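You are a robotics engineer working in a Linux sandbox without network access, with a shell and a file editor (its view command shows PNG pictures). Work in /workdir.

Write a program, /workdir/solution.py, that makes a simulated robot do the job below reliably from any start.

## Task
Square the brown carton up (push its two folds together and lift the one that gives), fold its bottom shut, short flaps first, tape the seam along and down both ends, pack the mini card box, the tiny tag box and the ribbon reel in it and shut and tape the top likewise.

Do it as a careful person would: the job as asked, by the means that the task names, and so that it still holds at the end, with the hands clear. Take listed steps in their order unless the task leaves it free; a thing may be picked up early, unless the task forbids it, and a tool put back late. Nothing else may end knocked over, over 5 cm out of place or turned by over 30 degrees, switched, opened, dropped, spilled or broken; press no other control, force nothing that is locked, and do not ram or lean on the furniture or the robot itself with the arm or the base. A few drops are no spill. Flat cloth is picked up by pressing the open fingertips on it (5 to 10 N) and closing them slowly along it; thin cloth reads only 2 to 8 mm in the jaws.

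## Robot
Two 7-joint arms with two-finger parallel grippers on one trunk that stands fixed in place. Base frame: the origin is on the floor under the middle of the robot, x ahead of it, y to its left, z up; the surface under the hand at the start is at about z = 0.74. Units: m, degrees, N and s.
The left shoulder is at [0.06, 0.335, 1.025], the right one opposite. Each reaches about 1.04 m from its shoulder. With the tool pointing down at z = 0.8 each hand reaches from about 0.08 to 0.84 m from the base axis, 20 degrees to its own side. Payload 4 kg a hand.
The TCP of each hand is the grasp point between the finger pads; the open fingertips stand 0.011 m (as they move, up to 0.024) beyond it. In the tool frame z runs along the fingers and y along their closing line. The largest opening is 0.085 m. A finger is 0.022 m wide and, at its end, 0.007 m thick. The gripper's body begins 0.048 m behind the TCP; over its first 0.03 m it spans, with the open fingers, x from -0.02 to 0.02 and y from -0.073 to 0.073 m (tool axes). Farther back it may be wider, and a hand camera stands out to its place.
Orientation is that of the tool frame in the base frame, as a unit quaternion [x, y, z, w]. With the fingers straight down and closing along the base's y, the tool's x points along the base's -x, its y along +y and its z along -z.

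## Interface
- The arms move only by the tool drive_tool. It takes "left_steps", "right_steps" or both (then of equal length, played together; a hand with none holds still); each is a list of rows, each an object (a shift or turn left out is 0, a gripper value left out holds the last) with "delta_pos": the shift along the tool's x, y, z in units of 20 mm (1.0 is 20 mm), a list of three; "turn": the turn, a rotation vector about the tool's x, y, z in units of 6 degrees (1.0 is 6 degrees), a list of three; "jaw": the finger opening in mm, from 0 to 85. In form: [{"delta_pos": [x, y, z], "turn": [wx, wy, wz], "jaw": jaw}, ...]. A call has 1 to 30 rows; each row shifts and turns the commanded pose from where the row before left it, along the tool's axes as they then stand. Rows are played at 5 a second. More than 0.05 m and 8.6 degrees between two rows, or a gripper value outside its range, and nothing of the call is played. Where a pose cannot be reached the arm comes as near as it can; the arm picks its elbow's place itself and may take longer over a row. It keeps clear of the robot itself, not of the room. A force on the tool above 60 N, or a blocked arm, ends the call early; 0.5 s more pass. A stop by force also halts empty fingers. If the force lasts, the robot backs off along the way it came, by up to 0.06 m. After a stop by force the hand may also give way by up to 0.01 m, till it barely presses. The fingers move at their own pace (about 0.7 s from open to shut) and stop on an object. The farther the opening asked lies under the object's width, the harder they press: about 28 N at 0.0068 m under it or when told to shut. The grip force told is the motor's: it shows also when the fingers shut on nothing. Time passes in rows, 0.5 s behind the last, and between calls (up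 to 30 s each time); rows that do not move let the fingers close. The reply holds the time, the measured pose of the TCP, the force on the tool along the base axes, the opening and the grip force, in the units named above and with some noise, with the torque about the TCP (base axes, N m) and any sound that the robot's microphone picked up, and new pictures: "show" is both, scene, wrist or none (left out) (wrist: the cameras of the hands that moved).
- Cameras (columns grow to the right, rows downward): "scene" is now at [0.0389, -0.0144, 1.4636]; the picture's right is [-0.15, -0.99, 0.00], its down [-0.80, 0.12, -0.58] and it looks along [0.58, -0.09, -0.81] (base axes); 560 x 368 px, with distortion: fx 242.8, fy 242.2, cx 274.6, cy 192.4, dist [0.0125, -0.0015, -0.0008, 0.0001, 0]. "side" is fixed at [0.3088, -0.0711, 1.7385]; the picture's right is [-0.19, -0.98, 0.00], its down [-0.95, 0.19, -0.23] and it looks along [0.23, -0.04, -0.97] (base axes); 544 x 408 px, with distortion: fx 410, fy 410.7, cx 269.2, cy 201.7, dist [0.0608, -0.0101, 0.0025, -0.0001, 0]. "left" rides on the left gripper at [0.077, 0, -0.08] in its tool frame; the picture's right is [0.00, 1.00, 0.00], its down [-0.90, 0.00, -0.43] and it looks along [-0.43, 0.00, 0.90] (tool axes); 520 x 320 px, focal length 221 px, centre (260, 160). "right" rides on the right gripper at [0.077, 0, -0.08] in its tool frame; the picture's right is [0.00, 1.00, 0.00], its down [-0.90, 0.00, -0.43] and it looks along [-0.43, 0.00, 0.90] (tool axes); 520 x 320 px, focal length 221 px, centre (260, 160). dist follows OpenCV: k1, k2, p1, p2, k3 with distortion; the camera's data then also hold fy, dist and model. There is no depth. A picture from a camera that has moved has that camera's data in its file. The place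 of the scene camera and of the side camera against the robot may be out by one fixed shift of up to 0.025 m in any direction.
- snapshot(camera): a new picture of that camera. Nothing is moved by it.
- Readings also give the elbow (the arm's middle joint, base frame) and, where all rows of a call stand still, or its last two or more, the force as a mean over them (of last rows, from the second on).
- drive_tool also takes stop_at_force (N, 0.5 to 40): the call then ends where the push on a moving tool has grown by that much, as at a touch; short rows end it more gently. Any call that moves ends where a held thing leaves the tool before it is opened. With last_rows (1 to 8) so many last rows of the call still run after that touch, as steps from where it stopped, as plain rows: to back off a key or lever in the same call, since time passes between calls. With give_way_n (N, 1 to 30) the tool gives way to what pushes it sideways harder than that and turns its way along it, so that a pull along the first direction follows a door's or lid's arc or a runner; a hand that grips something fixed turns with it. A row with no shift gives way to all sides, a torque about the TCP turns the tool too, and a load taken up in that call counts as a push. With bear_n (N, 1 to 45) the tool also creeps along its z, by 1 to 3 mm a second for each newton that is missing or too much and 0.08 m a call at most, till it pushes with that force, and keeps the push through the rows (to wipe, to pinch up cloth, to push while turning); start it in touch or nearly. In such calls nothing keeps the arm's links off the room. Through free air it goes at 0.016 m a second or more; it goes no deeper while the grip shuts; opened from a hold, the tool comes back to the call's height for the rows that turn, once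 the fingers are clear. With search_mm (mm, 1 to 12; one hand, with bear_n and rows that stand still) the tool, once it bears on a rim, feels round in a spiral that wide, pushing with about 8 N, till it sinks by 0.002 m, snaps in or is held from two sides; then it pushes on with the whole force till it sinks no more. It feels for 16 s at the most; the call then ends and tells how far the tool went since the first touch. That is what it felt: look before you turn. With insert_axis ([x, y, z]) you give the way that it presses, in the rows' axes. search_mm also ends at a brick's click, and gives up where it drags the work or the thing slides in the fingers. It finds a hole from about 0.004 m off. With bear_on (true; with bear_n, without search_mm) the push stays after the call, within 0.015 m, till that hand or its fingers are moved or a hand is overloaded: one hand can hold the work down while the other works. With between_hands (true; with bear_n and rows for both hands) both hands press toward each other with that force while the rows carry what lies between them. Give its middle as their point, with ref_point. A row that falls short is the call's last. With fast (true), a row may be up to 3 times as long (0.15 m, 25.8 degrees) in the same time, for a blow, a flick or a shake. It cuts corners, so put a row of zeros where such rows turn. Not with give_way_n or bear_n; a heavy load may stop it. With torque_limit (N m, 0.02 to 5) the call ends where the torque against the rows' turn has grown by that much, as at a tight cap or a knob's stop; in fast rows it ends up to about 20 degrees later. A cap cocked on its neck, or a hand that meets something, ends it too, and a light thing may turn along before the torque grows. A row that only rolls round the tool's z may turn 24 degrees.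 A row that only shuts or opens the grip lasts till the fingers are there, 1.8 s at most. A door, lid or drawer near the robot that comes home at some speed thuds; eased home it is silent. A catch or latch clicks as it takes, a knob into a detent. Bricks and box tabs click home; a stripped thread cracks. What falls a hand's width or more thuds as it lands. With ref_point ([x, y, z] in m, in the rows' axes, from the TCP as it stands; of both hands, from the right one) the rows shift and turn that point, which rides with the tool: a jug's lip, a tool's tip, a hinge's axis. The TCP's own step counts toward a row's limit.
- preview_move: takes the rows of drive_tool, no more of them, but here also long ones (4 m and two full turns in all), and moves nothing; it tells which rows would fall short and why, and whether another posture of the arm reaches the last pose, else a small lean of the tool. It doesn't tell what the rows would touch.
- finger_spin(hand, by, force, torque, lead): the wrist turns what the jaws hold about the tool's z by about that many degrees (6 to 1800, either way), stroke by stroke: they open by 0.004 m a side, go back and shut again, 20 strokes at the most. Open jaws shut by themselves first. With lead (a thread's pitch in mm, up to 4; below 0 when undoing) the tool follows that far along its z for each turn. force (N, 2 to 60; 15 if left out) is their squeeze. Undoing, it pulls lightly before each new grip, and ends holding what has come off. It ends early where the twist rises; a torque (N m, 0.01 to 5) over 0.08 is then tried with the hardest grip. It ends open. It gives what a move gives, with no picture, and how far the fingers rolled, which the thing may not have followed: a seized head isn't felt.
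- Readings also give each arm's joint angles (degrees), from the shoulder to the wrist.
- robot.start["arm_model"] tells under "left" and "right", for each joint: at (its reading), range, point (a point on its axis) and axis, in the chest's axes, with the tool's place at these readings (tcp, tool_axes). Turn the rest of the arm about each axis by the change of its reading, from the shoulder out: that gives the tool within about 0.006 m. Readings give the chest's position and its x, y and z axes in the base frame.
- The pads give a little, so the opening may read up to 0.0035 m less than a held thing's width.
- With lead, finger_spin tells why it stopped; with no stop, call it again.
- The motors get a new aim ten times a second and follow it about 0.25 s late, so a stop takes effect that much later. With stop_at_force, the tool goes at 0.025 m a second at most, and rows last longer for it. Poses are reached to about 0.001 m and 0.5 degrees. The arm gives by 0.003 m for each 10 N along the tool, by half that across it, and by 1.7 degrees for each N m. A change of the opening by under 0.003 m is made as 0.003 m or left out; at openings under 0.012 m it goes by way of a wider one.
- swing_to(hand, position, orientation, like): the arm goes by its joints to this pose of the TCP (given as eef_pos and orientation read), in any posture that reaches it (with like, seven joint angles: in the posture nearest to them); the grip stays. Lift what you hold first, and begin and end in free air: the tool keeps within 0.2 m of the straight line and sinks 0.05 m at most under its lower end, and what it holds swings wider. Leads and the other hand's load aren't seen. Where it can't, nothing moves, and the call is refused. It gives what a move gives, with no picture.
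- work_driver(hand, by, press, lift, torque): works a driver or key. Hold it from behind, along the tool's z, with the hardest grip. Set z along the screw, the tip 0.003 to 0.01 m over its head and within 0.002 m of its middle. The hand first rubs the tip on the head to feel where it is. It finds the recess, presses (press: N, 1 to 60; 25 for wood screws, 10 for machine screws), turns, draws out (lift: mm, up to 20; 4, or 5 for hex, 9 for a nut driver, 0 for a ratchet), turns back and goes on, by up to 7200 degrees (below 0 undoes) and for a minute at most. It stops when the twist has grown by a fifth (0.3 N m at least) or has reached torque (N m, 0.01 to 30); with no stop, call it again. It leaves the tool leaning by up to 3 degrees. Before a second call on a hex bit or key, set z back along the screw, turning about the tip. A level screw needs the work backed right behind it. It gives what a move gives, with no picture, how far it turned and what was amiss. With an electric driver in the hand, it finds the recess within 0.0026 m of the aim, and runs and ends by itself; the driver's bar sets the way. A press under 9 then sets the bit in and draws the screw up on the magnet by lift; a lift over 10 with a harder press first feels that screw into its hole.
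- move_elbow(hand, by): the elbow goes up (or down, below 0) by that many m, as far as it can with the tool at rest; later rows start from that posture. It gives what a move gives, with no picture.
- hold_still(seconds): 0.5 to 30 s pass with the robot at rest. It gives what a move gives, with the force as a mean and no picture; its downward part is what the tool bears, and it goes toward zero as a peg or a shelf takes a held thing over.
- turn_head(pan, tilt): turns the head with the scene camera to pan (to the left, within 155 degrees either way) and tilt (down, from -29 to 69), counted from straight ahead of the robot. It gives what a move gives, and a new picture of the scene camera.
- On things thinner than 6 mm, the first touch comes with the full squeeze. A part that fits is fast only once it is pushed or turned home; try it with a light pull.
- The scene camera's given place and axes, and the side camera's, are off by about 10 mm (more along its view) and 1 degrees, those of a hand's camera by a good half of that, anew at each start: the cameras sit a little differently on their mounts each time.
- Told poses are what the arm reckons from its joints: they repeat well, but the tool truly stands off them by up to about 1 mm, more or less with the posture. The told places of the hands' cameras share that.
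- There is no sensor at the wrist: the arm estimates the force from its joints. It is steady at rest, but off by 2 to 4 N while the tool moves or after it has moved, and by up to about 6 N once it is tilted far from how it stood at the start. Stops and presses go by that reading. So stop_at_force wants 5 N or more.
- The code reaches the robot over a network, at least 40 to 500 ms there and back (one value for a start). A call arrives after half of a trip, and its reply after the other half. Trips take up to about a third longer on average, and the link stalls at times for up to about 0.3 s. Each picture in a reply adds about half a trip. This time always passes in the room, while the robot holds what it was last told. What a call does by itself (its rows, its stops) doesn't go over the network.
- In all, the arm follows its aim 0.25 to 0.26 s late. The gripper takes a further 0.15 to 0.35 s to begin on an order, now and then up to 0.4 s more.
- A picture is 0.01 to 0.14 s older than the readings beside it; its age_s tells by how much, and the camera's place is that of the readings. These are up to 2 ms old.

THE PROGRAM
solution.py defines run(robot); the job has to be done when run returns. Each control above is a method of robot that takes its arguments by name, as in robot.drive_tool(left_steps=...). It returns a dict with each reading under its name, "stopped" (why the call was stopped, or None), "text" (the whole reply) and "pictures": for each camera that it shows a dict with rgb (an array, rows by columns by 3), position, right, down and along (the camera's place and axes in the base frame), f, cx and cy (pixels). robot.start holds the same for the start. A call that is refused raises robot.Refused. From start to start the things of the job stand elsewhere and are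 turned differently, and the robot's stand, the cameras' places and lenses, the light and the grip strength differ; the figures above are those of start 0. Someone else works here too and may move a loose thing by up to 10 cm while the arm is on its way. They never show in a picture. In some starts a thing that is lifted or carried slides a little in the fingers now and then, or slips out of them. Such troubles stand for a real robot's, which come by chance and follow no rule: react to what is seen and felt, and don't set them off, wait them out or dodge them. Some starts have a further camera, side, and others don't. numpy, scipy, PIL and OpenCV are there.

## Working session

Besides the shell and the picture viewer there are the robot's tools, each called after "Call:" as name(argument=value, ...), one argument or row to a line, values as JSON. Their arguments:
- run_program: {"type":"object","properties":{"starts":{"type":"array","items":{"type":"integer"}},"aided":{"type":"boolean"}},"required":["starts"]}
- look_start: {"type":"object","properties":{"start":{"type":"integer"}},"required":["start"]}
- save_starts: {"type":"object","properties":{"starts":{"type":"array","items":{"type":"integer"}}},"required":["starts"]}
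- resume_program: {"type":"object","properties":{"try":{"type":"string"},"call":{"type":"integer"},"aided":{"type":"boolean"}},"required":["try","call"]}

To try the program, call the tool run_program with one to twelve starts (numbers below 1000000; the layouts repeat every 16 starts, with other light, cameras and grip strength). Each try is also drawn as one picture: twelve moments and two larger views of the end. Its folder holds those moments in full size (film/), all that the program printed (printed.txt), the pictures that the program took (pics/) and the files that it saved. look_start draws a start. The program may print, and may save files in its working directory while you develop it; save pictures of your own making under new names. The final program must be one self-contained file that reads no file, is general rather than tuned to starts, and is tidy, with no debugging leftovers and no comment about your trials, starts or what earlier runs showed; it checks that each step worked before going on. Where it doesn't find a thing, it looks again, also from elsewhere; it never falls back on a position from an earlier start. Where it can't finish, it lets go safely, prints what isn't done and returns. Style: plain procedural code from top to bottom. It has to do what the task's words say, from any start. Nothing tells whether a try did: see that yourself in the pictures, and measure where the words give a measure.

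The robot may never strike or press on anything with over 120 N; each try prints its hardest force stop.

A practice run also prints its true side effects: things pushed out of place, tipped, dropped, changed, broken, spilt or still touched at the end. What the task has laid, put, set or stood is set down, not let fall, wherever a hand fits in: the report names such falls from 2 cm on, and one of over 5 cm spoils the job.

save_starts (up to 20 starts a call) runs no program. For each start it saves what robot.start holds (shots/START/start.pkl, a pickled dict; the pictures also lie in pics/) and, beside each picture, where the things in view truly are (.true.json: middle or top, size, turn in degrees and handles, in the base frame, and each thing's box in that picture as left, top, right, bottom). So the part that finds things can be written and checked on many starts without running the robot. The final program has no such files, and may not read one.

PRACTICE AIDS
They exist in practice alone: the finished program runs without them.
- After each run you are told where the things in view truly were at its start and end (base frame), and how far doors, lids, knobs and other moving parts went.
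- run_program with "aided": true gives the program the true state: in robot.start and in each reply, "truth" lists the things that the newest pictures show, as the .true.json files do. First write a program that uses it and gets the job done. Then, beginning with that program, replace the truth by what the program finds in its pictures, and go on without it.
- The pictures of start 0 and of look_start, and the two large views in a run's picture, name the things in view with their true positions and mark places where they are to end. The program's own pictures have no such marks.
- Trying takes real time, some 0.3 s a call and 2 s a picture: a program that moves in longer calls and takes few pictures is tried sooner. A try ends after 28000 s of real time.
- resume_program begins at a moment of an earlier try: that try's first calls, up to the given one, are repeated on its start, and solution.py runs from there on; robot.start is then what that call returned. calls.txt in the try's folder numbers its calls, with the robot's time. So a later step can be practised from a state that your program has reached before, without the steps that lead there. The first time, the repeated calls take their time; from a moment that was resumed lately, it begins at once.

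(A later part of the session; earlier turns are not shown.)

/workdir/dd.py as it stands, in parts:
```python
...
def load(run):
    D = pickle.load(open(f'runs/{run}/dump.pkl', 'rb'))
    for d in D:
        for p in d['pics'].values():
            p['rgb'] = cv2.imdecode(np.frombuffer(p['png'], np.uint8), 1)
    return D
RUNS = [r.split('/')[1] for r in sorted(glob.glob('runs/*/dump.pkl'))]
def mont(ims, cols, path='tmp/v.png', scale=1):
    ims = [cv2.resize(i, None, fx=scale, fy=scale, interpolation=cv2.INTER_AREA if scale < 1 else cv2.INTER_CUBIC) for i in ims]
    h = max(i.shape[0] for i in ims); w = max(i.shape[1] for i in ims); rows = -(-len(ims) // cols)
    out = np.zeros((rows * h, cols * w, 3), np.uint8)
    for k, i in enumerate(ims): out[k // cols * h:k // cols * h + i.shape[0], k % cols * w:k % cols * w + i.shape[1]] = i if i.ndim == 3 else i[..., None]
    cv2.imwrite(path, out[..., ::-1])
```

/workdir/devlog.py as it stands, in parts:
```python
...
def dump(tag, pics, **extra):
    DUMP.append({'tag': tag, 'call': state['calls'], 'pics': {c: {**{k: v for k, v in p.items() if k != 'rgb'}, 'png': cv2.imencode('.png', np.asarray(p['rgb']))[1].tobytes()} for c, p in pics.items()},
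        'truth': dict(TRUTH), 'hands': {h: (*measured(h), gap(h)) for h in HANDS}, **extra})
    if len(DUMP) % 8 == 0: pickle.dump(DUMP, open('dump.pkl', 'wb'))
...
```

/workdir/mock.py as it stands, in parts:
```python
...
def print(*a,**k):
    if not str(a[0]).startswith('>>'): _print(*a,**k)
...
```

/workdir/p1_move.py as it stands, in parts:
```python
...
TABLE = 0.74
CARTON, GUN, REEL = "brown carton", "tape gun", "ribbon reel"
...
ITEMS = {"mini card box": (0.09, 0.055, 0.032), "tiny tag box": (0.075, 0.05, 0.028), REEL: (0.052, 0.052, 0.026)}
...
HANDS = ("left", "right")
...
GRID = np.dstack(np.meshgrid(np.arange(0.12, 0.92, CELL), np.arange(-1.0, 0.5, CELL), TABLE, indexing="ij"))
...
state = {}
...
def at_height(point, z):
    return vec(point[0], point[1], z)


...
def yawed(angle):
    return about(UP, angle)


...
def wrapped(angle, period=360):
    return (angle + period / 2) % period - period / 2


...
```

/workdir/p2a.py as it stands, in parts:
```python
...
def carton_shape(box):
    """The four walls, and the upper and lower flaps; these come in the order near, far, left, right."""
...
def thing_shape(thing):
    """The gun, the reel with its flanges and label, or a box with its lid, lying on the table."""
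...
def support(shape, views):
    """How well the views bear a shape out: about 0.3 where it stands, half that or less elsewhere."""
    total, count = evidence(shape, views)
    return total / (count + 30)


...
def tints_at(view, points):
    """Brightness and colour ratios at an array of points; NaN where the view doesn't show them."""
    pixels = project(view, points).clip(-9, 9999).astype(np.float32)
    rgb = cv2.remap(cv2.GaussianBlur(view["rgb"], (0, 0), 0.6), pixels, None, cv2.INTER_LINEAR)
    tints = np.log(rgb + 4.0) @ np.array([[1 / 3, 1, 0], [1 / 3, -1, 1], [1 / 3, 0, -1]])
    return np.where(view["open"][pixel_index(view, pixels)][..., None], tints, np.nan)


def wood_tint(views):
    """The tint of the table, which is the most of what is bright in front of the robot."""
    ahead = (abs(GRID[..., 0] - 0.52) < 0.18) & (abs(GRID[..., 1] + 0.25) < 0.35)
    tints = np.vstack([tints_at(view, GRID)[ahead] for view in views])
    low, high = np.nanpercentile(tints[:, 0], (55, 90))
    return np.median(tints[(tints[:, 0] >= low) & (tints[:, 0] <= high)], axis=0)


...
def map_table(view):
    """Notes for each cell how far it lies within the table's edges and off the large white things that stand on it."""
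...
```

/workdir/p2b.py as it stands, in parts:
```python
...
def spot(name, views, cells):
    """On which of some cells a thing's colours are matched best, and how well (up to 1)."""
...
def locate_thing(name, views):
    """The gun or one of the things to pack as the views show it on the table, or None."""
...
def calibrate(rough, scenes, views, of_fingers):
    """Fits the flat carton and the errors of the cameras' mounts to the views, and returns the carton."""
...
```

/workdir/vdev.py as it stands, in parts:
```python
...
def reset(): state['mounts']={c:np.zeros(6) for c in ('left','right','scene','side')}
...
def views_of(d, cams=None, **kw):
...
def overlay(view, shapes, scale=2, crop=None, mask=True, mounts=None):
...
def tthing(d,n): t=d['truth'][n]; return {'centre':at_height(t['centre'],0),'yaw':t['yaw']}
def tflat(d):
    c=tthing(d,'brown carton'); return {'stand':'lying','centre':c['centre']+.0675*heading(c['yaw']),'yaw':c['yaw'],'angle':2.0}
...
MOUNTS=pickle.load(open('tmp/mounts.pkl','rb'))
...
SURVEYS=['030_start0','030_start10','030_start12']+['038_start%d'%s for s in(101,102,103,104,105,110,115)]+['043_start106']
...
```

```bash
cd /workdir && cat vdev.py devarm.py dd.py devlog.py devtruth.py devstage.py mk.sh lg.sh; cat old/p2_stub.py; cat st.py
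```

```text
# offline harness for the vision code
import sys, pickle, json, time
import numpy as np
np.set_printoptions(precision=4, suppress=True, linewidth=200)
from dd import load, RUNS, mont
for f in ('p1_move.py','p2a.py','p2b.py','p3_job.py','devarm.py'): exec(compile(open(f).read(),f,'exec'))
state.update(things={},loads={})
load_arms(ARM0)
def reset(): state['mounts']={c:np.zeros(6) for c in ('left','right','scene','side')}
reset()
_post={}
def views_of(d, cams=None, **kw):
    r={}
    for h,(p,R,g) in d['hands'].items():
        q=d.get('joints',{}).get(h)
        if q is None:
            k=(h,tuple(p.round(2)),tuple(R.round(1).ravel()))
            if k not in _post:
                f=postures(h,(p,R)); _post[k]=max(f,key=lambda q:q[5]>0) if f else vec(*ARM0['arm_model'][h]['at'])
            q=_post[k]
        r.update({h+'_eef_pos':p,h+'_orientation':Rotation.from_matrix(R).as_quat(),h+'_finger_gap':g/1000,h+'_joint angles':q})
    state['readings']=r
    return [prepared(c,p,**kw) for c,p in d['pics'].items() if cams is None or c in cams]
def overlay(view, shapes, scale=2, crop=None, mask=True, mounts=None):
    im=view['rgb'].copy()
    if mask: im[~view['open']]=(im[~view['open']]*.6+(0,0,90)).astype(np.uint8)
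    im=cv2.resize(im,None,fx=scale,fy=scale,interpolation=cv2.INTER_CUBIC); allp=[]
    for shape,col in zip(shapes,((0,255,0),(255,0,255),(0,255,255))):
        p=edge_pixels(view,corners_of(shape),*visible_edges(shape,view,4),mounts)[0]; allp.append(p)
        for x,y in (p+.5)*scale-.5:
            if abs(x)<5e3 and abs(y)<5e3: cv2.circle(im,(int(x*4),int(y*4)),3,col,-1,cv2.LINE_AA,2)
    if crop=='auto':
        p=np.vstack(allp); lo=(p.min(0)-12).clip(0); hi=p.max(0)+12; crop=(*lo,*hi)
    if crop is not None: l,t,r,b=[int(c*scale) for c in crop]; im=im[t:b,l:r]
    return im
def tthing(d,n): t=d['truth'][n]; return {'centre':at_height(t['centre'],0),'yaw':t['yaw']}
def tflat(d):
    c=tthing(d,'brown carton'); return {'stand':'lying','centre':c['centre']+.0675*heading(c['yaw']),'yaw':c['yaw'],'angle':2.0}
def tflaps(d,b):
    key='bottom flap' if b['stand']=='inverted' else 'top flap'; F=[t for n,t in d['truth'].items() if key in n]
    out=[]
    for a,r in((0,.095),(180,.095),(-90,.0675),(90,.0675)):
        p=b['centre']+r*heading(b['yaw']+a); t=min(F,key=lambda t:np.linalg.norm((t['pivot']-p)[:2]))
        out.append(t['now'])
    return np.array(out)
def start_of(r): return r[4:]
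MOUNTS=pickle.load(open('tmp/mounts.pkl','rb'))
def use(r): state['mounts']={**state['mounts'],**MOUNTS[r[4:]]}
def clean(b): return {k:b[k] for k in('stand','centre','yaw','angle','flaps') if k in b}
def shot(s):
    st=pickle.load(open(f'shots/{s}/start.pkl','rb')); T={}
    for c in ('left','right','side','scene'):
        try: T.update({t['name']:t for t in json.load(open(f'shots/{s}/pics/000_{c}.true.json'))['things']})
        except FileNotFoundError: pass
    return {'tag':'start','pics':st['pictures'],'truth':T,'joints':{h:vec(*st[h+'_joint angles']) for h in HANDS},
      'hands':{h:(vec(*st[h+'_eef_pos']),Rotation.from_quat(st[h+'_orientation']).as_matrix(),85.3) for h in HANDS}}
SHOTS=list(range(16))+list(range(200,220))
SURVEYS=['030_start0','030_start10','030_start12']+['038_start%d'%s for s in(101,102,103,104,105,110,115)]+['043_start106']
def survey_dump(s): return shot(s) if isinstance(s,int) else [d for d in load(s) if d['tag']=='survey'][0]

ARM0 = {'arm_model': {'left': {'at': [2.69, 26.9, -25.93, 77.91, 11.68, 77.81, 151.36], 'range': [[-175.0, 175.0], [-126.0, 126.0], [-175.0, 175.0], [2.0, 145.0], [-175.0, 175.0], [-117.0, 117.0], [-175.0, 175.0]], 'point': [[0.06, 0.33, -0.1284], [0.0603, 0.3354, 0.0], [0.1556, 0.3373, 0.1876], [0.248, 0.3272, 0.3765], [0.424, 0.224, 0.3338], [0.5148, 0.1742, 0.3114], [0.5148, 0.174, 0.144]], 'axis': [[0.0, 0.0, -1.0], [0.0469, 0.9989, 0.0], [0.4519, -0.0212, 0.8918], [0.4317, 0.88, -0.1978], [0.858, -0.4684, -0.211], [0.4792, 0.8777, 0.0001], [0.0002, 0.0, -1.0]], 'slides': [False, False, False, False, False, False, False], 'tcp': [0.5148, 0.174, 0.0019], 'tool_axes': [[-1.0, -0.0001, -0.0002], [-0.0001, 1.0, 0.0], [0.0002, 0.0, -1.0]]}, 'right': {'at': [-26.63, 42.41, -61.88, 78.33, 37.09, 80.62, 145.52], 'range':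 [[-175.0, 175.0], [-126.0, 126.0], [-175.0, 175.0], [2.0, 145.0], [-175.0, 175.0], [-117.0, 117.0], [-175.0, 175.0]], 'point': [[0.06, -0.33, -0.1284], [0.0576, -0.3348, 0.0], [0.1816, -0.4041, 0.1553], [0.306, -0.4632, 0.3145], [0.4733, -0.3423, 0.2845], [0.5594, -0.283, 0.2673], [0.5595, -0.2829, 0.0999]], 'axis': [[0.0, 0.0, 1.0], [0.4483, 0.8939, 0.0], [-0.6029, 0.3023, -0.7383], [-0.3707, 0.7133, 0.5948], [-0.8138, -0.5581, 0.162], [-0.5656, 0.8247, -0.0004], [-0.001, -0.0002, 1.0]], 'slides': [False, False, False, False, False, False, False], 'tcp': [0.5596, -0.2828, -0.0422], 'tool_axes': [[-1.0, 0.0006, -0.001], [0.0006, 1.0, 0.0002], [0.001, 0.0002, -1.0]]}}, 'chest position': [0.0001, -0.0001, 1.0247]}
import pickle, glob, numpy as np, cv2
def load(run):
    D = pickle.load(open(f'runs/{run}/dump.pkl', 'rb'))
    for d in D:
        for p in d['pics'].values():
            p['rgb'] = cv2.imdecode(np.frombuffer(p['png'], np.uint8), 1)
    return D
RUNS = [r.split('/')[1] for r in sorted(glob.glob('runs/*/dump.pkl'))]
def mont(ims, cols, path='tmp/v.png', scale=1):
    ims = [cv2.resize(i, None, fx=scale, fy=scale, interpolation=cv2.INTER_AREA if scale < 1 else cv2.INTER_CUBIC) for i in ims]
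    h = max(i.shape[0] for i in ims); w = max(i.shape[1] for i in ims); rows = -(-len(ims) // cols)
    out = np.zeros((rows * h, cols * w, 3), np.uint8)
    for k, i in enumerate(ims): out[k // cols * h:k // cols * h + i.shape[0], k % cols * w:k % cols * w + i.shape[1]] = i if i.ndim == 3 else i[..., None]
    cv2.imwrite(path, out[..., ::-1])


# ================= dev: logging
import sys, pickle, time, traceback
np.set_printoptions(precision=4, suppress=True, linewidth=200)
_log = open('log.txt', 'w'); TRUTH = {}; DUMP = []
def print(*a):
    _log.write(' '.join(str(x) for x in a) + '\n'); _log.flush()
def _where():
    f = sys._getframe(2); names = []
    while f:
        if f.f_code.co_name in globals() and f.f_code.co_name not in ('go', 'move', 'move_both', 'run', '_run', 'shut_and_tape', 'note', 'attempt'): names.append('%s:%d' % (f.f_code.co_name, f.f_lineno))
        f = f.f_back
    return '.'.join(n.split(':')[0] for n in names[:0:-1]) + '.' + (names[0] if names else '')
_note = note
def note(reply):
    for t in reply.get('truth') or []: TRUTH[t['name']] = t
    state['calls'] = state.get('calls', 0) + 1
    return _note(reply)
_go = go
def go(ways, **kw):
    try: return _go(ways, **kw)
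    finally:
        r = state['readings']
        for h, w in ways.items():
            p, R = measured(h)
            print(' #%d t%.0f' % (state['calls'], r['time']), _where(), h[0], p.round(3), 'e', ((p - w[-1][0]) * 1000).round().astype(int), '%.1f' % angle_between(R, w[-1][1]), 'F', reading(h, 'force').round().astype(int), 'T', reading(h, 'ft_torque').round(1), 'g%.1f' % gap(h), 'q', reading(h, 'joint angles').round().astype(int))
        if r['stopped']: print('>> STOPPED', r['stopped'])
        for l in r['text'].split('\n'):
            if 'short' in l or 'sound' in l or 'heard' in l: print('>> TEXT', l[:300])
_swing = swing
def swing(hand, pose, posture):
    _swing(hand, pose, posture); print(' #%d swing' % state['calls'], _where(), hand, posture.round(), reading(hand, 'joint angles').round())
def dump(tag, pics, **extra):
    DUMP.append({'tag': tag, 'call': state['calls'], 'pics': {c: {**{k: v for k, v in p.items() if k != 'rgb'}, 'png': cv2.imencode('.png', np.asarray(p['rgb']))[1].tobytes()} for c, p in pics.items()},
        'truth': dict(TRUTH), 'hands': {h: (*measured(h), gap(h)) for h in HANDS}, **extra})
    if len(DUMP) % 8 == 0: pickle.dump(DUMP, open('dump.pkl', 'wb'))
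def true_box(box):
    c = dict(TRUTH['brown carton']); i = TRUTH['brown carton inside']
    if box.get('stand', 'lying') == 'lying' and abs(i['top'][2] - .811) < .002:
        c.update(yaw=i['yaw'], centre=vec(*i['top']) + .04 * heading(i['yaw'] + 90) - .069 * UP)
    X = heading(c['yaw']); Y = np.cross(UP, X)
    d = vec(*TRUTH['brown carton inside']['top']) - c['centre']
    roll = wrapped(np.degrees(np.arctan2(d @ UP, d @ Y) - np.arctan2(0.069, -0.04)))
    for t in state['readings'].get('truth') or []:
        if t['name'][13:] in ('left wall', 'right wall'): state['th'] = t['now']
        if t['name'][13:] == 'back wall': state['th'] = 180 - t['now']
    th = state.get('th', 2)
    centre = c['centre'] + yawed(c['yaw']) @ about((1, 0, 0), roll) @ vec(0.0675 * cos(th), 0, 0.00175 + 0.0675 * sin(th))
    stand = 'lying' if abs(roll) < 45 else 'inverted' if -135 < roll < 0 else 'upright' if 0 < roll < 135 else 'back'
    yaw = c['yaw'] if stand == 'lying' else box['yaw'] + wrapped(c['yaw'] - box['yaw'], 180)
    return {**box, 'stand': stand, 'centre': at_height(centre, 0), 'yaw': yaw, 'angle': 180 - th if stand == 'upright' else th, 'z': centre[2], 'roll': roll}
def true_flaps():
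    return ' '.join('%s=%.0f' % (''.join(w[0] for w in n.split()[2:4]), t['now']) for n, t in sorted(TRUTH.items()) if 'flap' in n and abs(t['now']) > 1.5)
def true_thing(n):
    t = TRUTH[n]; return {'centre': at_height(t['centre'], 0), 'yaw': t['yaw']}
def true_held():
    from scipy.optimize import least_squares
    g = TRUTH['red tape gun']; p, R = measured('right')
    c = vec(*g['centre']); hd = vec(*g['handles'][0]); R0 = R @ (yawed(180) @ DOWN).T
    def res(x):
        G = R0 @ Rotation.from_rotvec(x).as_matrix()
        return np.r_[(G @ vec(-0.0928, -0.017, 0) - (hd - c)) / 0.0005, (np.degrees(np.arccos(G[2, 2])) - g['tilt']) / 0.4, x[0] / 0.03, x[2] / 0.03,
            wrapped(np.degrees(np.arctan2(G[1, 0], G[0, 0])) - g['yaw']) / 0.4 * np.hypot(G[0, 0], G[1, 0])]
    s = least_squares(res, np.zeros(3)); G = R0 @ Rotation.from_rotvec(s.x).as_matrix()
    return {'droop': np.degrees(s.x[1]), 'tcp': G.T @ (p - c) - GUN_ROLLER, 'tool': G.T @ R, 'rot': np.degrees(s.x), 'roller': c + G @ GUN_ROLLER}
def things_line():
    return ' | '.join('%s %s y%.0f t%.0f' % (n.split()[1], TRUTH[n]['centre'], TRUTH[n]['yaw'], TRUTH[n].get('tilt', 0)) for n in (*ITEMS, 'red tape gun') if n in TRUTH)
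_run = run
def run(robot):
    for t in robot.start.get('truth') or []: TRUTH[t['name']] = t
    t0 = time.time()
    try: _run(robot)
    except Exception: print('>> ERROR', traceback.format_exc())
    print('>> END real %.0f s' % (time.time() - t0), things_line(), true_flaps()); pickle.dump(DUMP, open('dump.pkl', 'wb'))
def dev_discs():
    state['discs'] = {n: item_discs(n, true_thing(n)) for n in ITEMS if n in TRUTH}
    if 'red tape gun' in TRUTH: state['discs']['gun'] = gun_discs(true_thing('red tape gun'))


# ================= dev: truth instead of vision
def shoot(*cams):
    return {c: note(state['robot'].snapshot(camera=c))['pictures'][c] for c in cams}
def survey():
    for h in HANDS: park(h)
    note(state['robot'].turn_head(pan=-12, tilt=54))
    dump('survey', shoot('scene'))
    flat = true_box({'yaw': -90}); print('>> flat', flat, things_line())
    for h in HANDS:
        for a in (-120, 0, 120):
            reach(h, [viewpoint(h, at_height(flat['centre'], TABLE), .29, a)]); dump('calib', shoot(h))
        park(h)
    state['leaflet'] = true_thing('carton leaflet') if 'carton leaflet' in TRUTH else {'centre': vec(.88, -.15, 0), 'yaw': -90}
    return find_box(flat)
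def find_box(box, stay=False):
    if not stay:
        if not holds_gun(): park('right')
        reach('left', [box_viewpoint(box)])
    pics = shoot('scene', 'left'); t = true_box(box); dump('box', pics, expect=box, true=t, stay=stay, where=_where())
    dev_discs()
    print('>> #%d t%.0f box' % (state['calls'], state['readings']['time']), t['stand'], t['centre'][:2].round(3), 'z%.3f y%.0f a%.1f' % (t['z'], t['yaw'], t['angle']), 'd', ((t['centre'] - box['centre'])[:2] * 1000).round(), '%.0f' % (t['yaw'] - box['yaw']), true_flaps())
    if t['stand'] != box['stand']: raise Trouble('stand')
    return t
def find_gun():
    g = true_thing('red tape gun'); reach('right', [viewpoint('right', at_height(g['centre'], TABLE + .03), .2)]); dump('gun', shoot('right'))
    print('>> gun', TRUTH['red tape gun']['centre'], TRUTH['red tape gun']['yaw']); return true_thing('red tape gun')
def find_item(n, stay=False):
    i = true_thing(n)
    if not stay: reach('left', [viewpoint('left', at_height(i['centre'], TABLE + .03), .15)])
    dump('item', shoot('left'), name=n)
    print('>> item', things_line()); return true_thing(n)
def gun_in_hand():
    pics = shoot('right'); h = true_held(); dump('held', pics, true=h)
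    print('>> #%d held' % state['calls'], (h['tcp'] + GUN_ROLLER).round(4), 'rot', h['rot'].round(1), 'roller', h['roller'].round(3)); return h
def look_at_tape(box): pass
HELD = False
def look_at_far_end(box): dump('far', shoot('left'), true=true_box(box))

def _run(robot):
    state.update(robot=robot, readings=dict(robot.start), calls=CALL0)
    load_arms(robot.start if 'arm_model' in robot.start else ARM0)
    state["aim"] = {hand: measured(hand) for hand in HANDS}
    shoot('scene', 'right', 'left')
    state['leaflet'] = true_thing('carton leaflet') if 'carton leaflet' in TRUTH else {'centre': vec(.88, -.15, 0), 'yaw': -90}
    dev_discs()
    stage()
#!/bin/bash
# usage: mk.sh file...  -> concatenates into solution.py
cat "$@" > /workdir/solution.py
#!/bin/bash
# lg.sh N regex [run]: tail of a run's log, shortened
d=${3:+/workdir/runs/$3/}; d=${d:-$(ls -d /workdir/runs/*/ | tail -1)}
grep -E "${2:->>|Trouble|Error}" ${d}log.txt | tail -${1:-20} | sed -E 's/stage\.//; s/\.reach:[0-9]*/>/; s/ q \[.*//; s/  +/ /g; s/\[ /[/g; s/>> TEXT //' | cut -c1-170


def rim_height(box):
    return TABLE + HEIGHT + (FLAP + 0.0005 if box["stand"] == "inverted" else 0.0025)


def table_room(point):
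    l = state['leaflet']; x, y, _ = (point - l['centre']) @ yawed(l['yaw'])
    d = np.array([abs(x) - .21, -.0965 - y])
    return np.linalg.norm(np.maximum(d, 0)) + min(d.max(), 0)


def gun_discs(gun):
    spots = ((-0.14, -0.017, 0.016), (-0.10, -0.017, 0.02), (-0.06, -0.017, 0.02), (0.037, 0.0075, 0.058), (0.10, -0.03, 0.025), (0.14, -0.05, 0.016))
    return [(*(gun["centre"] + yawed(gun["yaw"]) @ vec(x, y, 0))[:2], radius) for x, y, radius in spots]


def item_discs(name, item):
    length, width, _ = ITEMS[name]
    radius = width / 2 * (1 if name == "ribbon reel" else 1.2)
    return [(*(item["centre"] + side * (length - width) / 2 * heading(item["yaw"]))[:2], radius) for side in (-1, 1)]


def box_viewpoint(box):
    height = {"lying": 0.07 * sin(box["angle"]), "inverted": 0.125, "upright": 0.08}[box["stand"]]
    axes = hand_axes(heading(-75), heading(105), 36)
    return at_height(box["centre"], TABLE + height) - 0.27 * axes[:, 2], axes, 85
CALL0 = 298
_wait = wait
def wait(s):
    if s >= 20:
        _wait(s); shoot('scene', 'left'); print('>> hold', true_flaps(), reading('left', 'force').round(), reading('right', 'force').round())
    else: _wait(s)
_move = move
def move(hand, *way, **kw):
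    if hand == 'right' and kw.get('step') == .004 and holds_gun() and abs(way[0][0][2] - aimed(hand)[0][2]) > .04:
        a = aimed(hand)
        for i in range(1, 9):
            _move(hand, between(a, way[0], i / 8), **kw)
    return _move(hand, *way, **kw)
def stage():
    global pick_up, DEEP, FAR; DEEP = 146
    box = true_box({'stand': 'upright', 'yaw': 204, 'flaps': (0, 0, -25, -25)})
    state['place'] = vec(.497, -.203, 0), 204
    real = pick_up; pick_up = lambda n: None
    pack('tiny tag box', box, 1); pick_up = real
    make_room(box); box = find_box(box)
    box = find_box(pack('ribbon reel', box, 0)); print('>>', things_line())
    for FAR in (131, 134, 137, 141):
        box = find_box({**fold_short_flaps(box), 'flaps': (75, 75, -22, -26)})
        try: box = find_box(fold_long_flaps(box)); break
        except Trouble as e: print('>>', FAR, e); box = find_box(box)
    else: return
    take_gun(); box = lay_tape(find_box(box)); put_gun_back(); park('right')
    rim, along, across = box_frame(true_box(box))
    for end in (1, -1):
        axes = hand_axes(end * along, end * along, 22)
        try: reach('left', [(rim + end * .14 * along + .02 * UP - .02 * axes[:, 2] + .04 * UP, axes, 85)]); dump('tab', shoot('left'))
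        except Trouble as e: print('>>', e)
```

```bash
cd /workdir && cat t2.py; echo ------; cat t3.py; echo -----; cat t7.py | head -60; python3 - <<'E'
from dd import *
import collections
for r in RUNS:
    D=load(r); print(r, dict(collections.Counter(d['tag'] for d in D)))
E
```

```text
exec(open('vdev.py').read())
GEO=vec(.0056,-.0264,.0063,.007,.011)
def padshape(p,R,g,geo):
    th,z0,z1,x1,z2=geo
    o=np.array([(-.011,0,z0),(.011,0,z0),(.011,0,z1),(x1,0,z2),(-x1,0,z2),(-.011,0,z1)])
    return placed([prism(o+(0,s*g/2000,0),vec(0,s*th,0)) for s in(-1,1)],p,R)
SM=(.015,.015,.02,.02,.02,.02)
def calib(D,geo=GEO,use=(0,1,2),freegeo=False):
    reset(); s=[d for d in D if d['tag']=='survey'][0]; t=tflat(s); C=[d for d in D if d['tag']=='calib']; C=[C[i+k] for k in(0,3) for i in use]
    vs=views_of(s,('scene',))+[views_of(d)[0] for d in C]; us=[views_of(d,masked=False)[0] for d in C]; G=[]
    f=dict(t,centre=t['centre']+(.003,-.003,0)); n=len(use)
    g=search(carton_shape,t,vs[:1],.04,[t['yaw']],1)[0]; state['mounts']['scene']=np.r_[vs[0]['axes'].T@(t['centre']-g['centre']),0,0,0]
    def carton(f,lee,spreads):
        f=fit(carton_shape,{**f,**state['mounts']},{'centre':(.02,.02,0),'yaw':5,'left':lee,'right':lee,'scene':SM},vs,spreads)
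        state['mounts']={c:f.pop(c) for c in state['mounts']}; return f
    f=carton(f,(.002,.002,.003,.002,.002,0),(6,5,4,3,2,1.5)); FIRST.append((dict(state['mounts']),f))
    for rnd in (0,1):
        for k,h in enumerate(HANDS):
            u=us[k*n]; hand=C[k*n]['hands'][h]; u0=[dict(x,position=u['position'],axes=u['axes']) for x in us[k*n:k*n+n]]
            r=fit(lambda t:padshape(*hand,t['geo']),{'geo':geo,h:state['mounts'][h]},{h:(.002,.002,.002,0,0,.002)},u0,((6,5,4,3,2,1.5),(2,1.5))[rnd]); state['mounts'][h]=r[h]
            if freegeo and rnd: G.append(fit(lambda t:padshape(*hand,t['geo']),r,{'geo':(.001,.001,.001,.001,0),h:(.004,.004,.006,0,0,.01)},u0,(2,1.5,1.5))['geo'])
        f=carton(f,(0,0,0,.005,.005,0),(2,1.5,1.5))
    return vs,t,f,G
IMS=[]; FIRST=[]
if __name__=='__main__':
  M={}; out=[]; GG=[]; DD=[]
  for r in RUNS:
    if r[:3] not in('030','038') and r!='043_start106': continue
    D=load(r); vs,t,f,G=calib(D,freegeo=True); m=state['mounts']; GG+=G
    print(r,'err mm',((f['centre']-t['centre'])[:2]*1000).round(1),'%.2f'%(f['yaw']-t['yaw']),*[' %s %s %s'%(c[0],(m[c][:3]*1000).round(1),np.degrees(m[c][3:]).round(2)) for c in('left','right','scene')],flush=True)
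    DD+=[(FIRST[-1][0][c]-m[c])*((1000,)*3+(57.3,)*3) for c in HANDS]; M[r[4:]]=dict(m); out+=[np.r_[m[c][:3]*1000,np.degrees(m[c][3:])] for c in HANDS]
  print(np.mean(out,0).round(2),np.std(out,0).round(2)); print(np.mean(GG,0)*1000,np.std(GG,0)*1000)
  pickle.dump(M,open('tmp/mounts.pkl','wb')); print('first-final',np.mean(DD,0).round(2),np.std(DD,0).round(2))
------
exec(open('vdev.py').read())
from multiprocessing import Pool
cv2.setNumThreads(1)
def one(a):
    r,k=a; global _D
    if _D[0]!=r: _D=(r,load(r))
    d=_D[1][k]; use(r); vs=views_of(d); t=clean(d['true']); g=clean(d['expect']); rng=np.random.default_rng(k)
    if 'flaps' not in g and g['stand']!='lying': g['flaps']=(0,0,0,0)
    if 'angle' not in g: g['angle']=t['angle']
    if t['stand']!='lying': t['flaps']=tflaps(d,t)
    g['centre']=t['centre']+heading(rng.uniform(0,360))*rng.uniform(0,.1)*MOVE; g['yaw']=t['yaw']+rng.uniform(-20,20)*MOVE
    t0=time.time(); f=locate_box(g,vs); e=evidence(carton_shape(t),vs)
    s='%s %2d %-8s %s %-18s e %s yaw %.1f ang %.1f sup %.2f (true %.2f n%d) %.1fs'%(r,k,t['stand'],'STAY' if d['stay'] else '    ',d.get('where','')[-24:].split(':')[0].replace('.find_box',''),((f['centre']-t['centre'])[:2]*1000).round(1),f['yaw']-t['yaw'],f['angle']-t['angle'],f['support'],e[0]/(e[1]+30),e[1],time.time()-t0)
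    if 'flaps' in t: s+=' fl %s d %s'%(t['flaps'].round().astype(int),(f['flaps']-t['flaps']).round().astype(int))
    return s
_D=(None,None); MOVE=float(sys.argv[1])
jobs=[(r,k) for r in sys.argv[2:] for k,d in enumerate(load(r)) if d['tag']=='box']
for s in Pool(2).imap(one,jobs): print(s,flush=True)
-----
exec(open('vdev.py').read())
line_maps=lambda rgb:(np.zeros((1,1,1)),)*2
from multiprocessing import Pool
cv2.setNumThreads(1)
def one(s):
    reset(); d=survey_dump(s); v=views_of(d,('scene',)); t0=time.time()
    state['wood']={'scene':wood_tint(v)}; map_table(v[0]); out='%4s'%str(s)[-3:]
    for n,tn,per in [(CARTON,0,180),(GUN,'red tape gun',360)]+[(n,n,180) for n in ITEMS]:
        f=spot(n,v); t=tflat(d) if n==CARTON else tthing(d,tn) if tn in d['truth'] else None
        room=state['room']; state['room']=np.where(np.linalg.norm((GRID-f['centre'])[...,:2],axis=2)<(.17 if n==CARTON else .07 if n!=GUN else .12),-1,room); f2=spot(n,v); state['room']=room
        out+=' | %.2f/%.2f'%(f['match'],f2['match'])+(' %3.0f %3.0f'%(np.linalg.norm(f['centre']-t['centre'])*1000,wrapped(f['yaw']-t['yaw'],per)*(n!='ribbon reel')) if t else '        ')
    im=cv2.remap(v[0]['rgb'],project(v[0],GRID).astype(np.float32),None,1); im[np.abs(state['room'])<.005]=(0,0,255)
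    return out,im[::-1,::-1]
R=Pool(2).map(one,SURVEYS+SHOTS)
for r in R: print(r[0])
mont([r[1] for r in R[:20]],4)
029_start0 {'survey': 1, 'calib': 6, 'box': 4}
029_start10 {'survey': 1, 'calib': 6, 'box': 3}
029_start12 {'survey': 1, 'calib': 6, 'box': 3}
030_start0 {'survey': 1, 'calib': 6, 'box': 4}
030_start10 {'survey': 1, 'calib': 6, 'box': 5}
030_start12 {'survey': 1, 'calib': 6, 'box': 5}
031_start0 {}
032_start0 {'box': 1}
033_start0 {'box': 12, 'gun': 1, 'held': 4, 'far': 1, 'item': 3}
034_start0 {'box': 2, 'held': 3, 'far': 1}
035_start0 {'box': 2, 'held': 28}
036_start0 {'box': 11, 'held': 2, 'far': 1, 'item': 10}
037_start101 {}
037_start102 {}
037_start103 {}
037_start104 {}
037_start105 {}
037_start110 {}
037_start113 {}
037_start115 {}
038_start101 {'start': 1, 'survey': 1, 'calib': 6, 'box': 1, 'item': 3, 'gun': 1, 'held': 3, 'end': 1}
038_start102 {'start': 1, 'survey': 1, 'calib': 6, 'box': 1, 'item': 3, 'gun': 1, 'held': 3, 'end': 1}
038_start103 {'start': 1, 'survey': 1, 'calib': 6, 'box': 1, 'item': 3, 'gun': 1, 'held': 1, 'end': 1}
038_start104 {'start': 1, 'survey': 1, 'calib': 6, 'box': 1, 'item': 3, 'gun': 1, 'held': 2, 'end': 1}
038_start105 {'start': 1, 'survey': 1, 'calib': 6, 'box': 1, 'item': 3, 'gun': 1}
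038_start110 {'start': 1, 'survey': 1, 'calib': 6, 'box': 1, 'item': 3, 'gun': 1, 'held': 1, 'end': 1}
038_start115 {'start': 1, 'survey': 1, 'calib': 6, 'box': 1, 'item': 3, 'gun': 1, 'held': 1, 'end': 1}
039_start101 {'held': 19}
040_start101 {'survey': 1, 'calib': 6, 'box': 9, 'gun': 1, 'held': 2}
040_start103 {'survey': 1, 'calib': 6, 'box': 8, 'gun': 1, 'held': 2}
040_start106 {'survey': 1, 'calib': 6, 'box': 10, 'gun': 1, 'held': 3, 'far': 1}
041_start106 {'above': 1, 'k0': 1, 'k11': 1, 'a0': 1, 'a5': 1, 'a10': 1, 'a20': 1, 'a30': 1}
042_start103 {'held': 5}
042_start106 {'held': 5}
043_start101 {'survey': 1, 'calib': 6, 'box': 22, 'gun': 1, 'held': 2, 'far': 1, 'item': 6}
043_start103 {'survey': 1, 'calib': 6, 'box': 6, 'gun': 1}
043_start106 {'survey': 1, 'calib': 6, 'box': 20, 'gun': 1, 'held': 2, 'far': 1, 'item': 6}
044_start101 {}
045_start101 {'box': 9, 'item': 2, 'hold': 2, 'gun': 1, 'held': 2, 'far': 1, 'end': 1}
046_start101 {'box': 16, 'item': 2, 'gun': 1, 'held': 1, 'far': 1}
047_start101 {'box': 12, 'item': 2, 'gun': 1, 'held': 2, 'far': 1, 'tab': 1}
```

```bash
cd /workdir && export OMP_NUM_THREADS=1 OPENBLAS_NUM_THREADS=1 && cat > t8.py <<'E'
exec(open('vdev.py').read())
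from multiprocessing import Pool
cv2.setNumThreads(1)
def survey_from(D):
    reset(); state['mounts'].pop('side'); s=[d for d in D if d['tag']=='survey'][0]; C=[d for d in D if d['tag']=='calib']
    scenes=views_of(s,('scene',)); state['wood']={'scene':wood_tint(scenes)}; map_table(scenes[0])
    rough=spot(CARTON,scenes,(state["room"] > 0.06) & (GRID[..., 0] < 0.75))
    views=[]; of={h:[] for h in HANDS}
    for d in C:
        v=views_of(d)[0]; views.append(v); h=v['camera']; u=views_of(d,masked=False)[0]; tcp,tool,_=d['hands'][h]
        of[h].append({**u,'position':(u['position']-tcp)@tool,'axes':tool.T@u['axes']})
    flat=calibrate(rough,scenes,views,of)
    state["wood"].update({hand: wood_tint([view for view in views if view["camera"] == hand]) for hand in HANDS})
    scenes=views_of(s,('scene',)); map_table(scenes[0])
    return s,flat,scenes,views
def one(r):
    D=load(r); t0=time.time(); s,flat,scenes,views=survey_from(D); t=tflat(s); m=state['mounts']; old=MOUNTS[r[4:]]
    out='%s e %s %.2f sup %s dm %s %.0fs'%(r,((flat['centre']-t['centre'])[:2]*1000).round(1),wrapped(flat['yaw']-t['yaw']),np.array([support(carton_shape(flat),[v]) for v in scenes+views]).round(2),
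        [ (round(np.linalg.norm((m[c]-old[c])[:3])*1000,1),round(np.degrees(np.linalg.norm((m[c]-old[c])[3:])),2)) for c in m],time.time()-t0)
    out=out.replace('np.float64','')+'\n    '
    for n,tn,per in [(GUN,'red tape gun',360)]+[(n,n,180) for n in ITEMS]:
        f=locate_thing(n,scenes+views[1::3]); T=[d['truth'] for d in D if tn in d['truth']]; t=tthing({'truth':T[0]},tn)
        out+=' | '+(('%.2f %4.1f %4.1f'%(f['match'],np.linalg.norm(f['centre']-t['centre'])*1000,wrapped(f['yaw']-t['yaw'],per)*(n!=REEL))) if f else 'none')
    return out,(r[4:],{'mounts':dict(m),'wood':state['wood'],'room':state['room'],'things':dict(state['things']),'flat':flat})
if __name__=='__main__':
    R=Pool(2).map(one,SURVEYS)
    for r in R: print(r[0])
    pickle.dump(dict(r[1] for r in R),open('tmp/surveys.pkl','wb'))
E
time python3 t8.py
```

```text
030_start0 e [ 0.7 -0.9] -0.00 sup [0.27 0.3  0.27 0.28 0.18 0.2  0.23] dm [((0.6), (0.15)), ((0.8), (0.39)), ((4.9), (0.44))] 13s
     | 0.89  2.2  0.3 | 0.91  1.3  1.1 | 0.74  1.3  0.8 | 0.70  1.0 -0.0
030_start10 e [ 0.1 -0.9] 0.43 sup [0.25 0.29 0.27 0.25 0.23 0.26 0.25] dm [((0.3), (0.31)), ((0.7), (0.27)), ((1.1), (0.25))] 13s
     | 0.88  1.5  0.4 | 0.89  2.7  2.2 | 0.73  2.3  1.1 | 0.70  2.3 -0.0
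030_start12 e [-0.2  0.4] -0.19 sup [0.33 0.25 0.23 0.27 0.25 0.25 0.22] dm [((0.5), (0.1)), ((0.8), (0.11)), ((0.6), (0.05))] 13s
     | 0.85  2.1 -0.0 | 0.89  1.3  0.5 | 0.79  1.4  0.8 | 0.77  3.0 -0.0
038_start101 e [-0.6  1.1] 0.18 sup [0.27 0.28 0.27 0.24 0.25 0.26 0.28] dm [((0.2), (0.1)), ((1.0), (0.34)), ((1.5), (0.23))] 13s
     | 0.84  1.5  1.0 | 0.92  1.4 -1.5 | 0.73  2.0  0.3 | 0.82  1.7  0.0
038_start102 e [ 0.1 -0.8] -0.05 sup [0.27 0.31 0.28 0.29 0.18 0.23 0.24] dm [((0.2), (0.02)), ((4.3), (0.64)), ((0.8), (0.16))] 13s
     | 0.85  3.0  0.1 | 0.92  1.4 -0.3 | 0.74  2.4 -0.3 | 0.78  1.9 -0.0
038_start103 e [2.3 0.1] 0.51 sup [0.29 0.27 0.28 0.28 0.26 0.26 0.26] dm [((0.7), (0.09)), ((0.5), (0.14)), ((1.2), (0.12))] 13s
     | 0.88  2.2  0.8 | 0.88  1.9 -0.8 | 0.76  1.9  0.6 | 0.74  2.9 -0.0
038_start104 e [1.2 0.7] -0.21 sup [0.27 0.29 0.27 0.23 0.18 0.21 0.23] dm [((1.0), (0.58)), ((0.6), (0.18)), ((1.1), (0.18))] 13s
     | 0.84  1.5  0.9 | 0.88  2.7 -0.9 | 0.78  1.9 -1.7 | 0.82  1.8 -0.0
038_start105 e [0.5 0.1] 0.49 sup [0.28 0.3  0.28 0.3  0.3  0.25 0.3 ] dm [((0.7), (0.2)), ((0.5), (0.1)), ((1.4), (0.17))] 13s
     | 0.83  2.2  0.4 | 0.83  0.3  0.4 | 0.74  2.2 -0.3 | 0.79  0.8 -0.0
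038_start110 e [ 1.  -0.9] -0.04 sup [0.3  0.29 0.26 0.29 0.2  0.23 0.23] dm [((0.6), (0.12)), ((0.3), (0.09)), ((0.5), (0.05))] 12s
     | 0.85  2.1  0.3 | 0.87  2.2  1.0 | 0.74  3.1 -0.2 | 0.84  2.0 -0.0
038_start115 e [ 0.1 -0.7] 0.09 sup [0.27 0.31 0.29 0.29 0.19 0.22 0.24] dm [((0.5), (0.39)), ((0.3), (0.11)), ((2.2), (0.22))] 12s
     | 0.89  1.7  0.3 | 0.89  1.8 -0.5 | 0.77  1.6 -0.3 | 0.82  1.9 -0.0
043_start106 e [ 0.3 -0.2] 0.34 sup [0.28 0.27 0.24 0.17 0.24 0.28 0.26] dm [((0.5), (0.12)), ((0.4), (0.05)), ((1.9), (0.15))] 13s
     | 0.90  0.6  0.1 | 0.87  3.5  2.0 | 0.75  1.5  0.5 | 0.69  3.3 -0.0
real	1m29.277s
user	2m41.560s
sys	0m1.697s
```

```bash
cd /workdir && export OMP_NUM_THREADS=1 OPENBLAS_NUM_THREADS=1 && cat >> vdev.py <<'E'
try: SV=pickle.load(open('tmp/surveys.pkl','rb'))
except FileNotFoundError: SV={}
def use(r):
    s=SV[r[4:]]; state.update(mounts=dict(s['mounts']),wood=s['wood'],room=s['room'],things=dict(s['things']))
E
cat > t9.py <<'E'
exec(open('vdev.py').read())
from multiprocessing import Pool
cv2.setNumThreads(1)
def one(r):
    D=load(r); use(r); out=[]
    for k,d in enumerate(D):
        if d['tag'] in('item','gun'):
            n=d.get('name',GUN); tn='red tape gun' if n==GUN else n; v=views_of(d); t0=time.time(); f=locate_thing(n,v); t=tthing(d,tn)
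            out.append('%s %2d %-13s z%.2f '%(r,k,n,v[0]['position'][2]-TABLE)+(('m%.2f sup%.2f e %s %4.1f %.1fs'%(f['match'],support(thing_shape(f),v),((f['centre']-t['centre'])[:2]*1000).round(1),wrapped(f['yaw']-t['yaw'],360 if n==GUN else 180)*(n!=REEL),time.time()-t0)) if f else 'none %.2f'%spot(n,v,state['room']>-.01)['match']))
    return out
if __name__=='__main__':
    for o in Pool(2).imap(one,[r for r in RUNS if r[4:] in SV and r[:3] in('036','038','040','043','045','047')]):
        if o: print('\n'.join(o),flush=True)
E
time python3 t9.py
```

```text
036_start0  7 mini card box z0.27 m0.81 sup0.45 e [ 0.5 -0.3]  0.4 0.2s
036_start0  8 mini card box z0.18 m0.81 sup0.34 e [-0.7 -0.5]  0.1 0.2s
036_start0 11 tiny tag box  z0.27 none 0.45
036_start0 12 tiny tag box  z0.17 m0.71 sup0.32 e [-0.3 -0.1] -0.3 0.2s
036_start0 15 ribbon reel   z0.27 m0.95 sup0.31 e [ 0.6 -0.4] -0.0 0.1s
036_start0 16 ribbon reel   z0.17 m0.67 sup0.38 e [-14.6   4.1] -0.0 0.1s
036_start0 17 ribbon reel   z0.17 m0.57 sup0.39 e [-0.6  0.1] -0.0 0.1s
036_start0 18 ribbon reel   z0.26 m0.97 sup0.33 e [0.7 0.3] -0.0 0.1s
036_start0 19 ribbon reel   z0.27 m0.94 sup0.31 e [ 0.3 -0.2] -0.0 0.1s
036_start0 20 ribbon reel   z0.17 m0.78 sup0.35 e [ 0.  -0.2] -0.0 0.1s
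038_start101  9 mini card box z0.27 m0.76 sup0.37 e [-0.3  0.3]  0.4 0.2s
038_start101 10 tiny tag box  z0.27 m0.65 sup0.34 e [ 0.3 -0.2]  0.8 0.2s
038_start101 11 ribbon reel   z0.27 m0.96 sup0.30 e [ 0.  -0.3]  0.0 0.1s
038_start101 12 tape gun      z0.32 m0.69 sup0.43 e [ 0.9 -0.4] -0.1 1.1s
038_start102  9 mini card box z0.27 m0.81 sup0.34 e [-0.8 -0.7] -0.2 0.2s
038_start102 10 tiny tag box  z0.27 m0.50 sup0.37 e [-0.6 -0.6] -0.5 0.2s
038_start102 11 ribbon reel   z0.27 m0.79 sup0.28 e [-0.1 -0.9] -0.0 0.1s
038_start102 12 tape gun      z0.32 m0.72 sup0.42 e [-1.6 -1.4]  0.0 1.0s
038_start103  9 mini card box z0.27 m0.79 sup0.40 e [ 0.5 -0.1] -0.6 0.2s
038_start103 10 tiny tag box  z0.25 m0.73 sup0.33 e [-1.   0.3] -0.1 0.2s
038_start103 11 ribbon reel   z0.27 m0.87 sup0.33 e [ 0.6 -0.4] -0.0 0.1s
038_start103 12 tape gun      z0.31 m0.78 sup0.46 e [ 1.1 -1.1]  0.5 1.1s
038_start104  9 mini card box z0.27 m0.80 sup0.37 e [0.  0.5] -0.9 0.2s
038_start104 10 tiny tag box  z0.23 m0.74 sup0.29 e [-0.8  0.8] -0.9 0.2s
038_start104 11 ribbon reel   z0.24 m0.86 sup0.25 e [-0.4  0.9] -0.0 0.1s
038_start104 12 tape gun      z0.32 m0.72 sup0.36 e [0.7 0.7]  0.6 1.0s
038_start105  9 mini card box z0.27 m0.86 sup0.43 e [0.7 1.1]  0.2 0.2s
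038_start105 10 tiny tag box  z0.27 m0.77 sup0.34 e [-0.3  0.1] -0.3 0.2s
038_start105 11 ribbon reel   z0.27 m0.75 sup0.34 e [0.3 0.3] -0.0 0.1s
038_start105 12 tape gun      z0.32 m0.69 sup0.46 e [0.5 0.3]  0.1 1.0s
038_start110  9 mini card box z0.27 m0.84 sup0.43 e [0.9 0.2]  0.5 0.3s
038_start110 10 tiny tag box  z0.26 m0.76 sup0.33 e [ 0.3 -0.5] -0.3 0.2s
038_start110 11 ribbon reel   z0.27 m0.91 sup0.33 e [-0.1  0. ] -0.0 0.1s
038_start110 12 tape gun      z0.32 m0.74 sup0.40 e [ 0.6 -1.4]  0.2 1.0s
038_start115  9 mini card box z0.27 m0.79 sup0.37 e [-0.7 -0. ] -0.6 0.2s
038_start115 10 tiny tag box  z0.27 none 0.37
038_start115 11 ribbon reel   z0.27 m0.97 sup0.29 e [-0.7 -0.2] -0.0 0.1s
038_start115 12 tape gun      z0.32 m0.74 sup0.42 e [ 1.3 -1.8]  0.1 1.0s
040_start101 14 tape gun      z0.32 m0.69 sup0.42 e [0.8 0. ] -0.1 1.0s
040_start103 13 tape gun      z0.31 m0.77 sup0.46 e [ 1.4 -1. ]  0.5 1.0s
040_start106 14 tape gun      z0.31 m0.79 sup0.43 e [ 1.6 -0.4] -0.1 1.0s
043_start101 17 tape gun      z0.32 m0.69 sup0.42 e [ 1.  -0.1] -0.1 1.0s
043_start101 26 mini card box z0.27 m0.77 sup0.37 e [-0.6  0.4]  0.5 0.2s
043_start101 27 mini card box z0.18 m0.78 sup0.28 e [-0.8  1.1]  0.3 0.2s
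043_start101 30 tiny tag box  z0.27 m0.63 sup0.34 e [ 0.2 -0.2]  0.5 0.2s
043_start101 31 tiny tag box  z0.17 m0.70 sup0.24 e [-0.4  0.8]  0.2 0.2s
043_start101 34 ribbon reel   z0.27 m0.96 sup0.31 e [ 0.4 -0.3]  0.0 0.1s
043_start101 35 ribbon reel   z0.17 m0.78 sup0.28 e [0.  0.2]  0.0 0.1s
043_start103 13 tape gun      z0.31 m0.78 sup0.45 e [ 1. -1.]  0.5 1.0s
043_start106 17 tape gun      z0.31 m0.80 sup0.42 e [ 1.5 -0.6] -0.1 1.0s
043_start106 26 mini card box z0.27 m0.78 sup0.38 e [-0.8 -1.1]  0.4 0.2s
043_start106 27 mini card box z0.18 m0.79 sup0.34 e [-0.8  0.1]  0.2 0.2s
043_start106 30 tiny tag box  z0.26 m0.71 sup0.33 e [-0.4 -0.7]  0.3 0.2s
043_start106 31 tiny tag box  z0.17 m0.71 sup0.29 e [-0.5 -0.6]  0.1 0.2s
043_start106 34 ribbon reel   z0.27 m0.94 sup0.32 e [-1.  -1.3] -0.0 0.1s
043_start106 35 ribbon reel   z0.17 m0.82 sup0.32 e [-0.2 -0.8] -0.0 0.1s
045_start101  2 ribbon reel   z0.27 m0.95 sup0.30 e [ 0.3 -0.3]  0.0 0.1s
045_start101  3 ribbon reel   z0.17 m0.78 sup0.30 e [0.1 0.3]  0.0 0.1s
045_start101 10 tape gun      z0.32 m0.70 sup0.43 e [0.8 0.7]  0.3 1.0s
047_start101  2 ribbon reel   z0.27 m0.95 sup0.30 e [ 0.2 -0.5]  0.0 0.1s
047_start101  3 ribbon reel   z0.17 m0.81 sup0.29 e [0.3 0.1]  0.0 0.1s
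047_start101 12 tape gun      z0.32 m0.69 sup0.42 e [1.  0.7]  0.3 1.0s
real	0m35.259s
user	1m5.603s
sys	0m0.920s
```

```bash
cd /workdir && export OMP_NUM_THREADS=1 OPENBLAS_NUM_THREADS=1 && cat > t10.py <<'E'
exec(open('vdev.py').read())
ims=[]
for r,k in (('036_start0',11),('038_start115',10),('038_start102',10),('036_start0',16),('036_start0',17),('036_start0',15)):
    d=load(r)[k]; use(r); v=views_of(d)[0]; n=d['name']; t={**tthing(d,n),'name':n}
    f=locate_thing(n,[v])
    ims.append(overlay(v,[thing_shape(t)]+([thing_shape(f)] if f else []),1))
    P=at_height(t['centre'],TABLE+.028)+np.array([[(x,y,0) for x in (-.03,-.015,0,.015,.03)] for y in (-.015,0,.015)])@yawed(t['yaw']).T
    print(r,k,d['truth'][n]['centre'],np.nanmedian((tints_at(v,P)-state['wood']['left']).reshape(-1,3),axis=0), state['wood']['left'])
mont(ims,3)
E
python3 t10.py
```

```text
036_start0 11 [0.503, 0.1, 0.754] [-0.1897  0.2358 -0.3424] [4.8652 0.166  0.2683]
038_start115 10 [0.589, 0.014, 0.754] [ 0.0661  0.1641 -0.3408] [4.8527 0.2    0.3242]
038_start102 10 [0.38, -0.046, 0.754] [-0.1458  0.2428 -0.3659] [5.0737 0.1795 0.3163]
036_start0 16 [0.801, 0.068, 0.753] [-0.2775  0.0193 -0.0123] [4.8652 0.166  0.2683]
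036_start0 17 [0.844, 0.057, 0.753] [-0.3265  0.0163 -0.011 ] [4.8652 0.166  0.2683]
036_start0 15 [0.764, 0.078, 0.753] [-0.158  -0.0039 -0.0094] [4.8652 0.166  0.2683]
```

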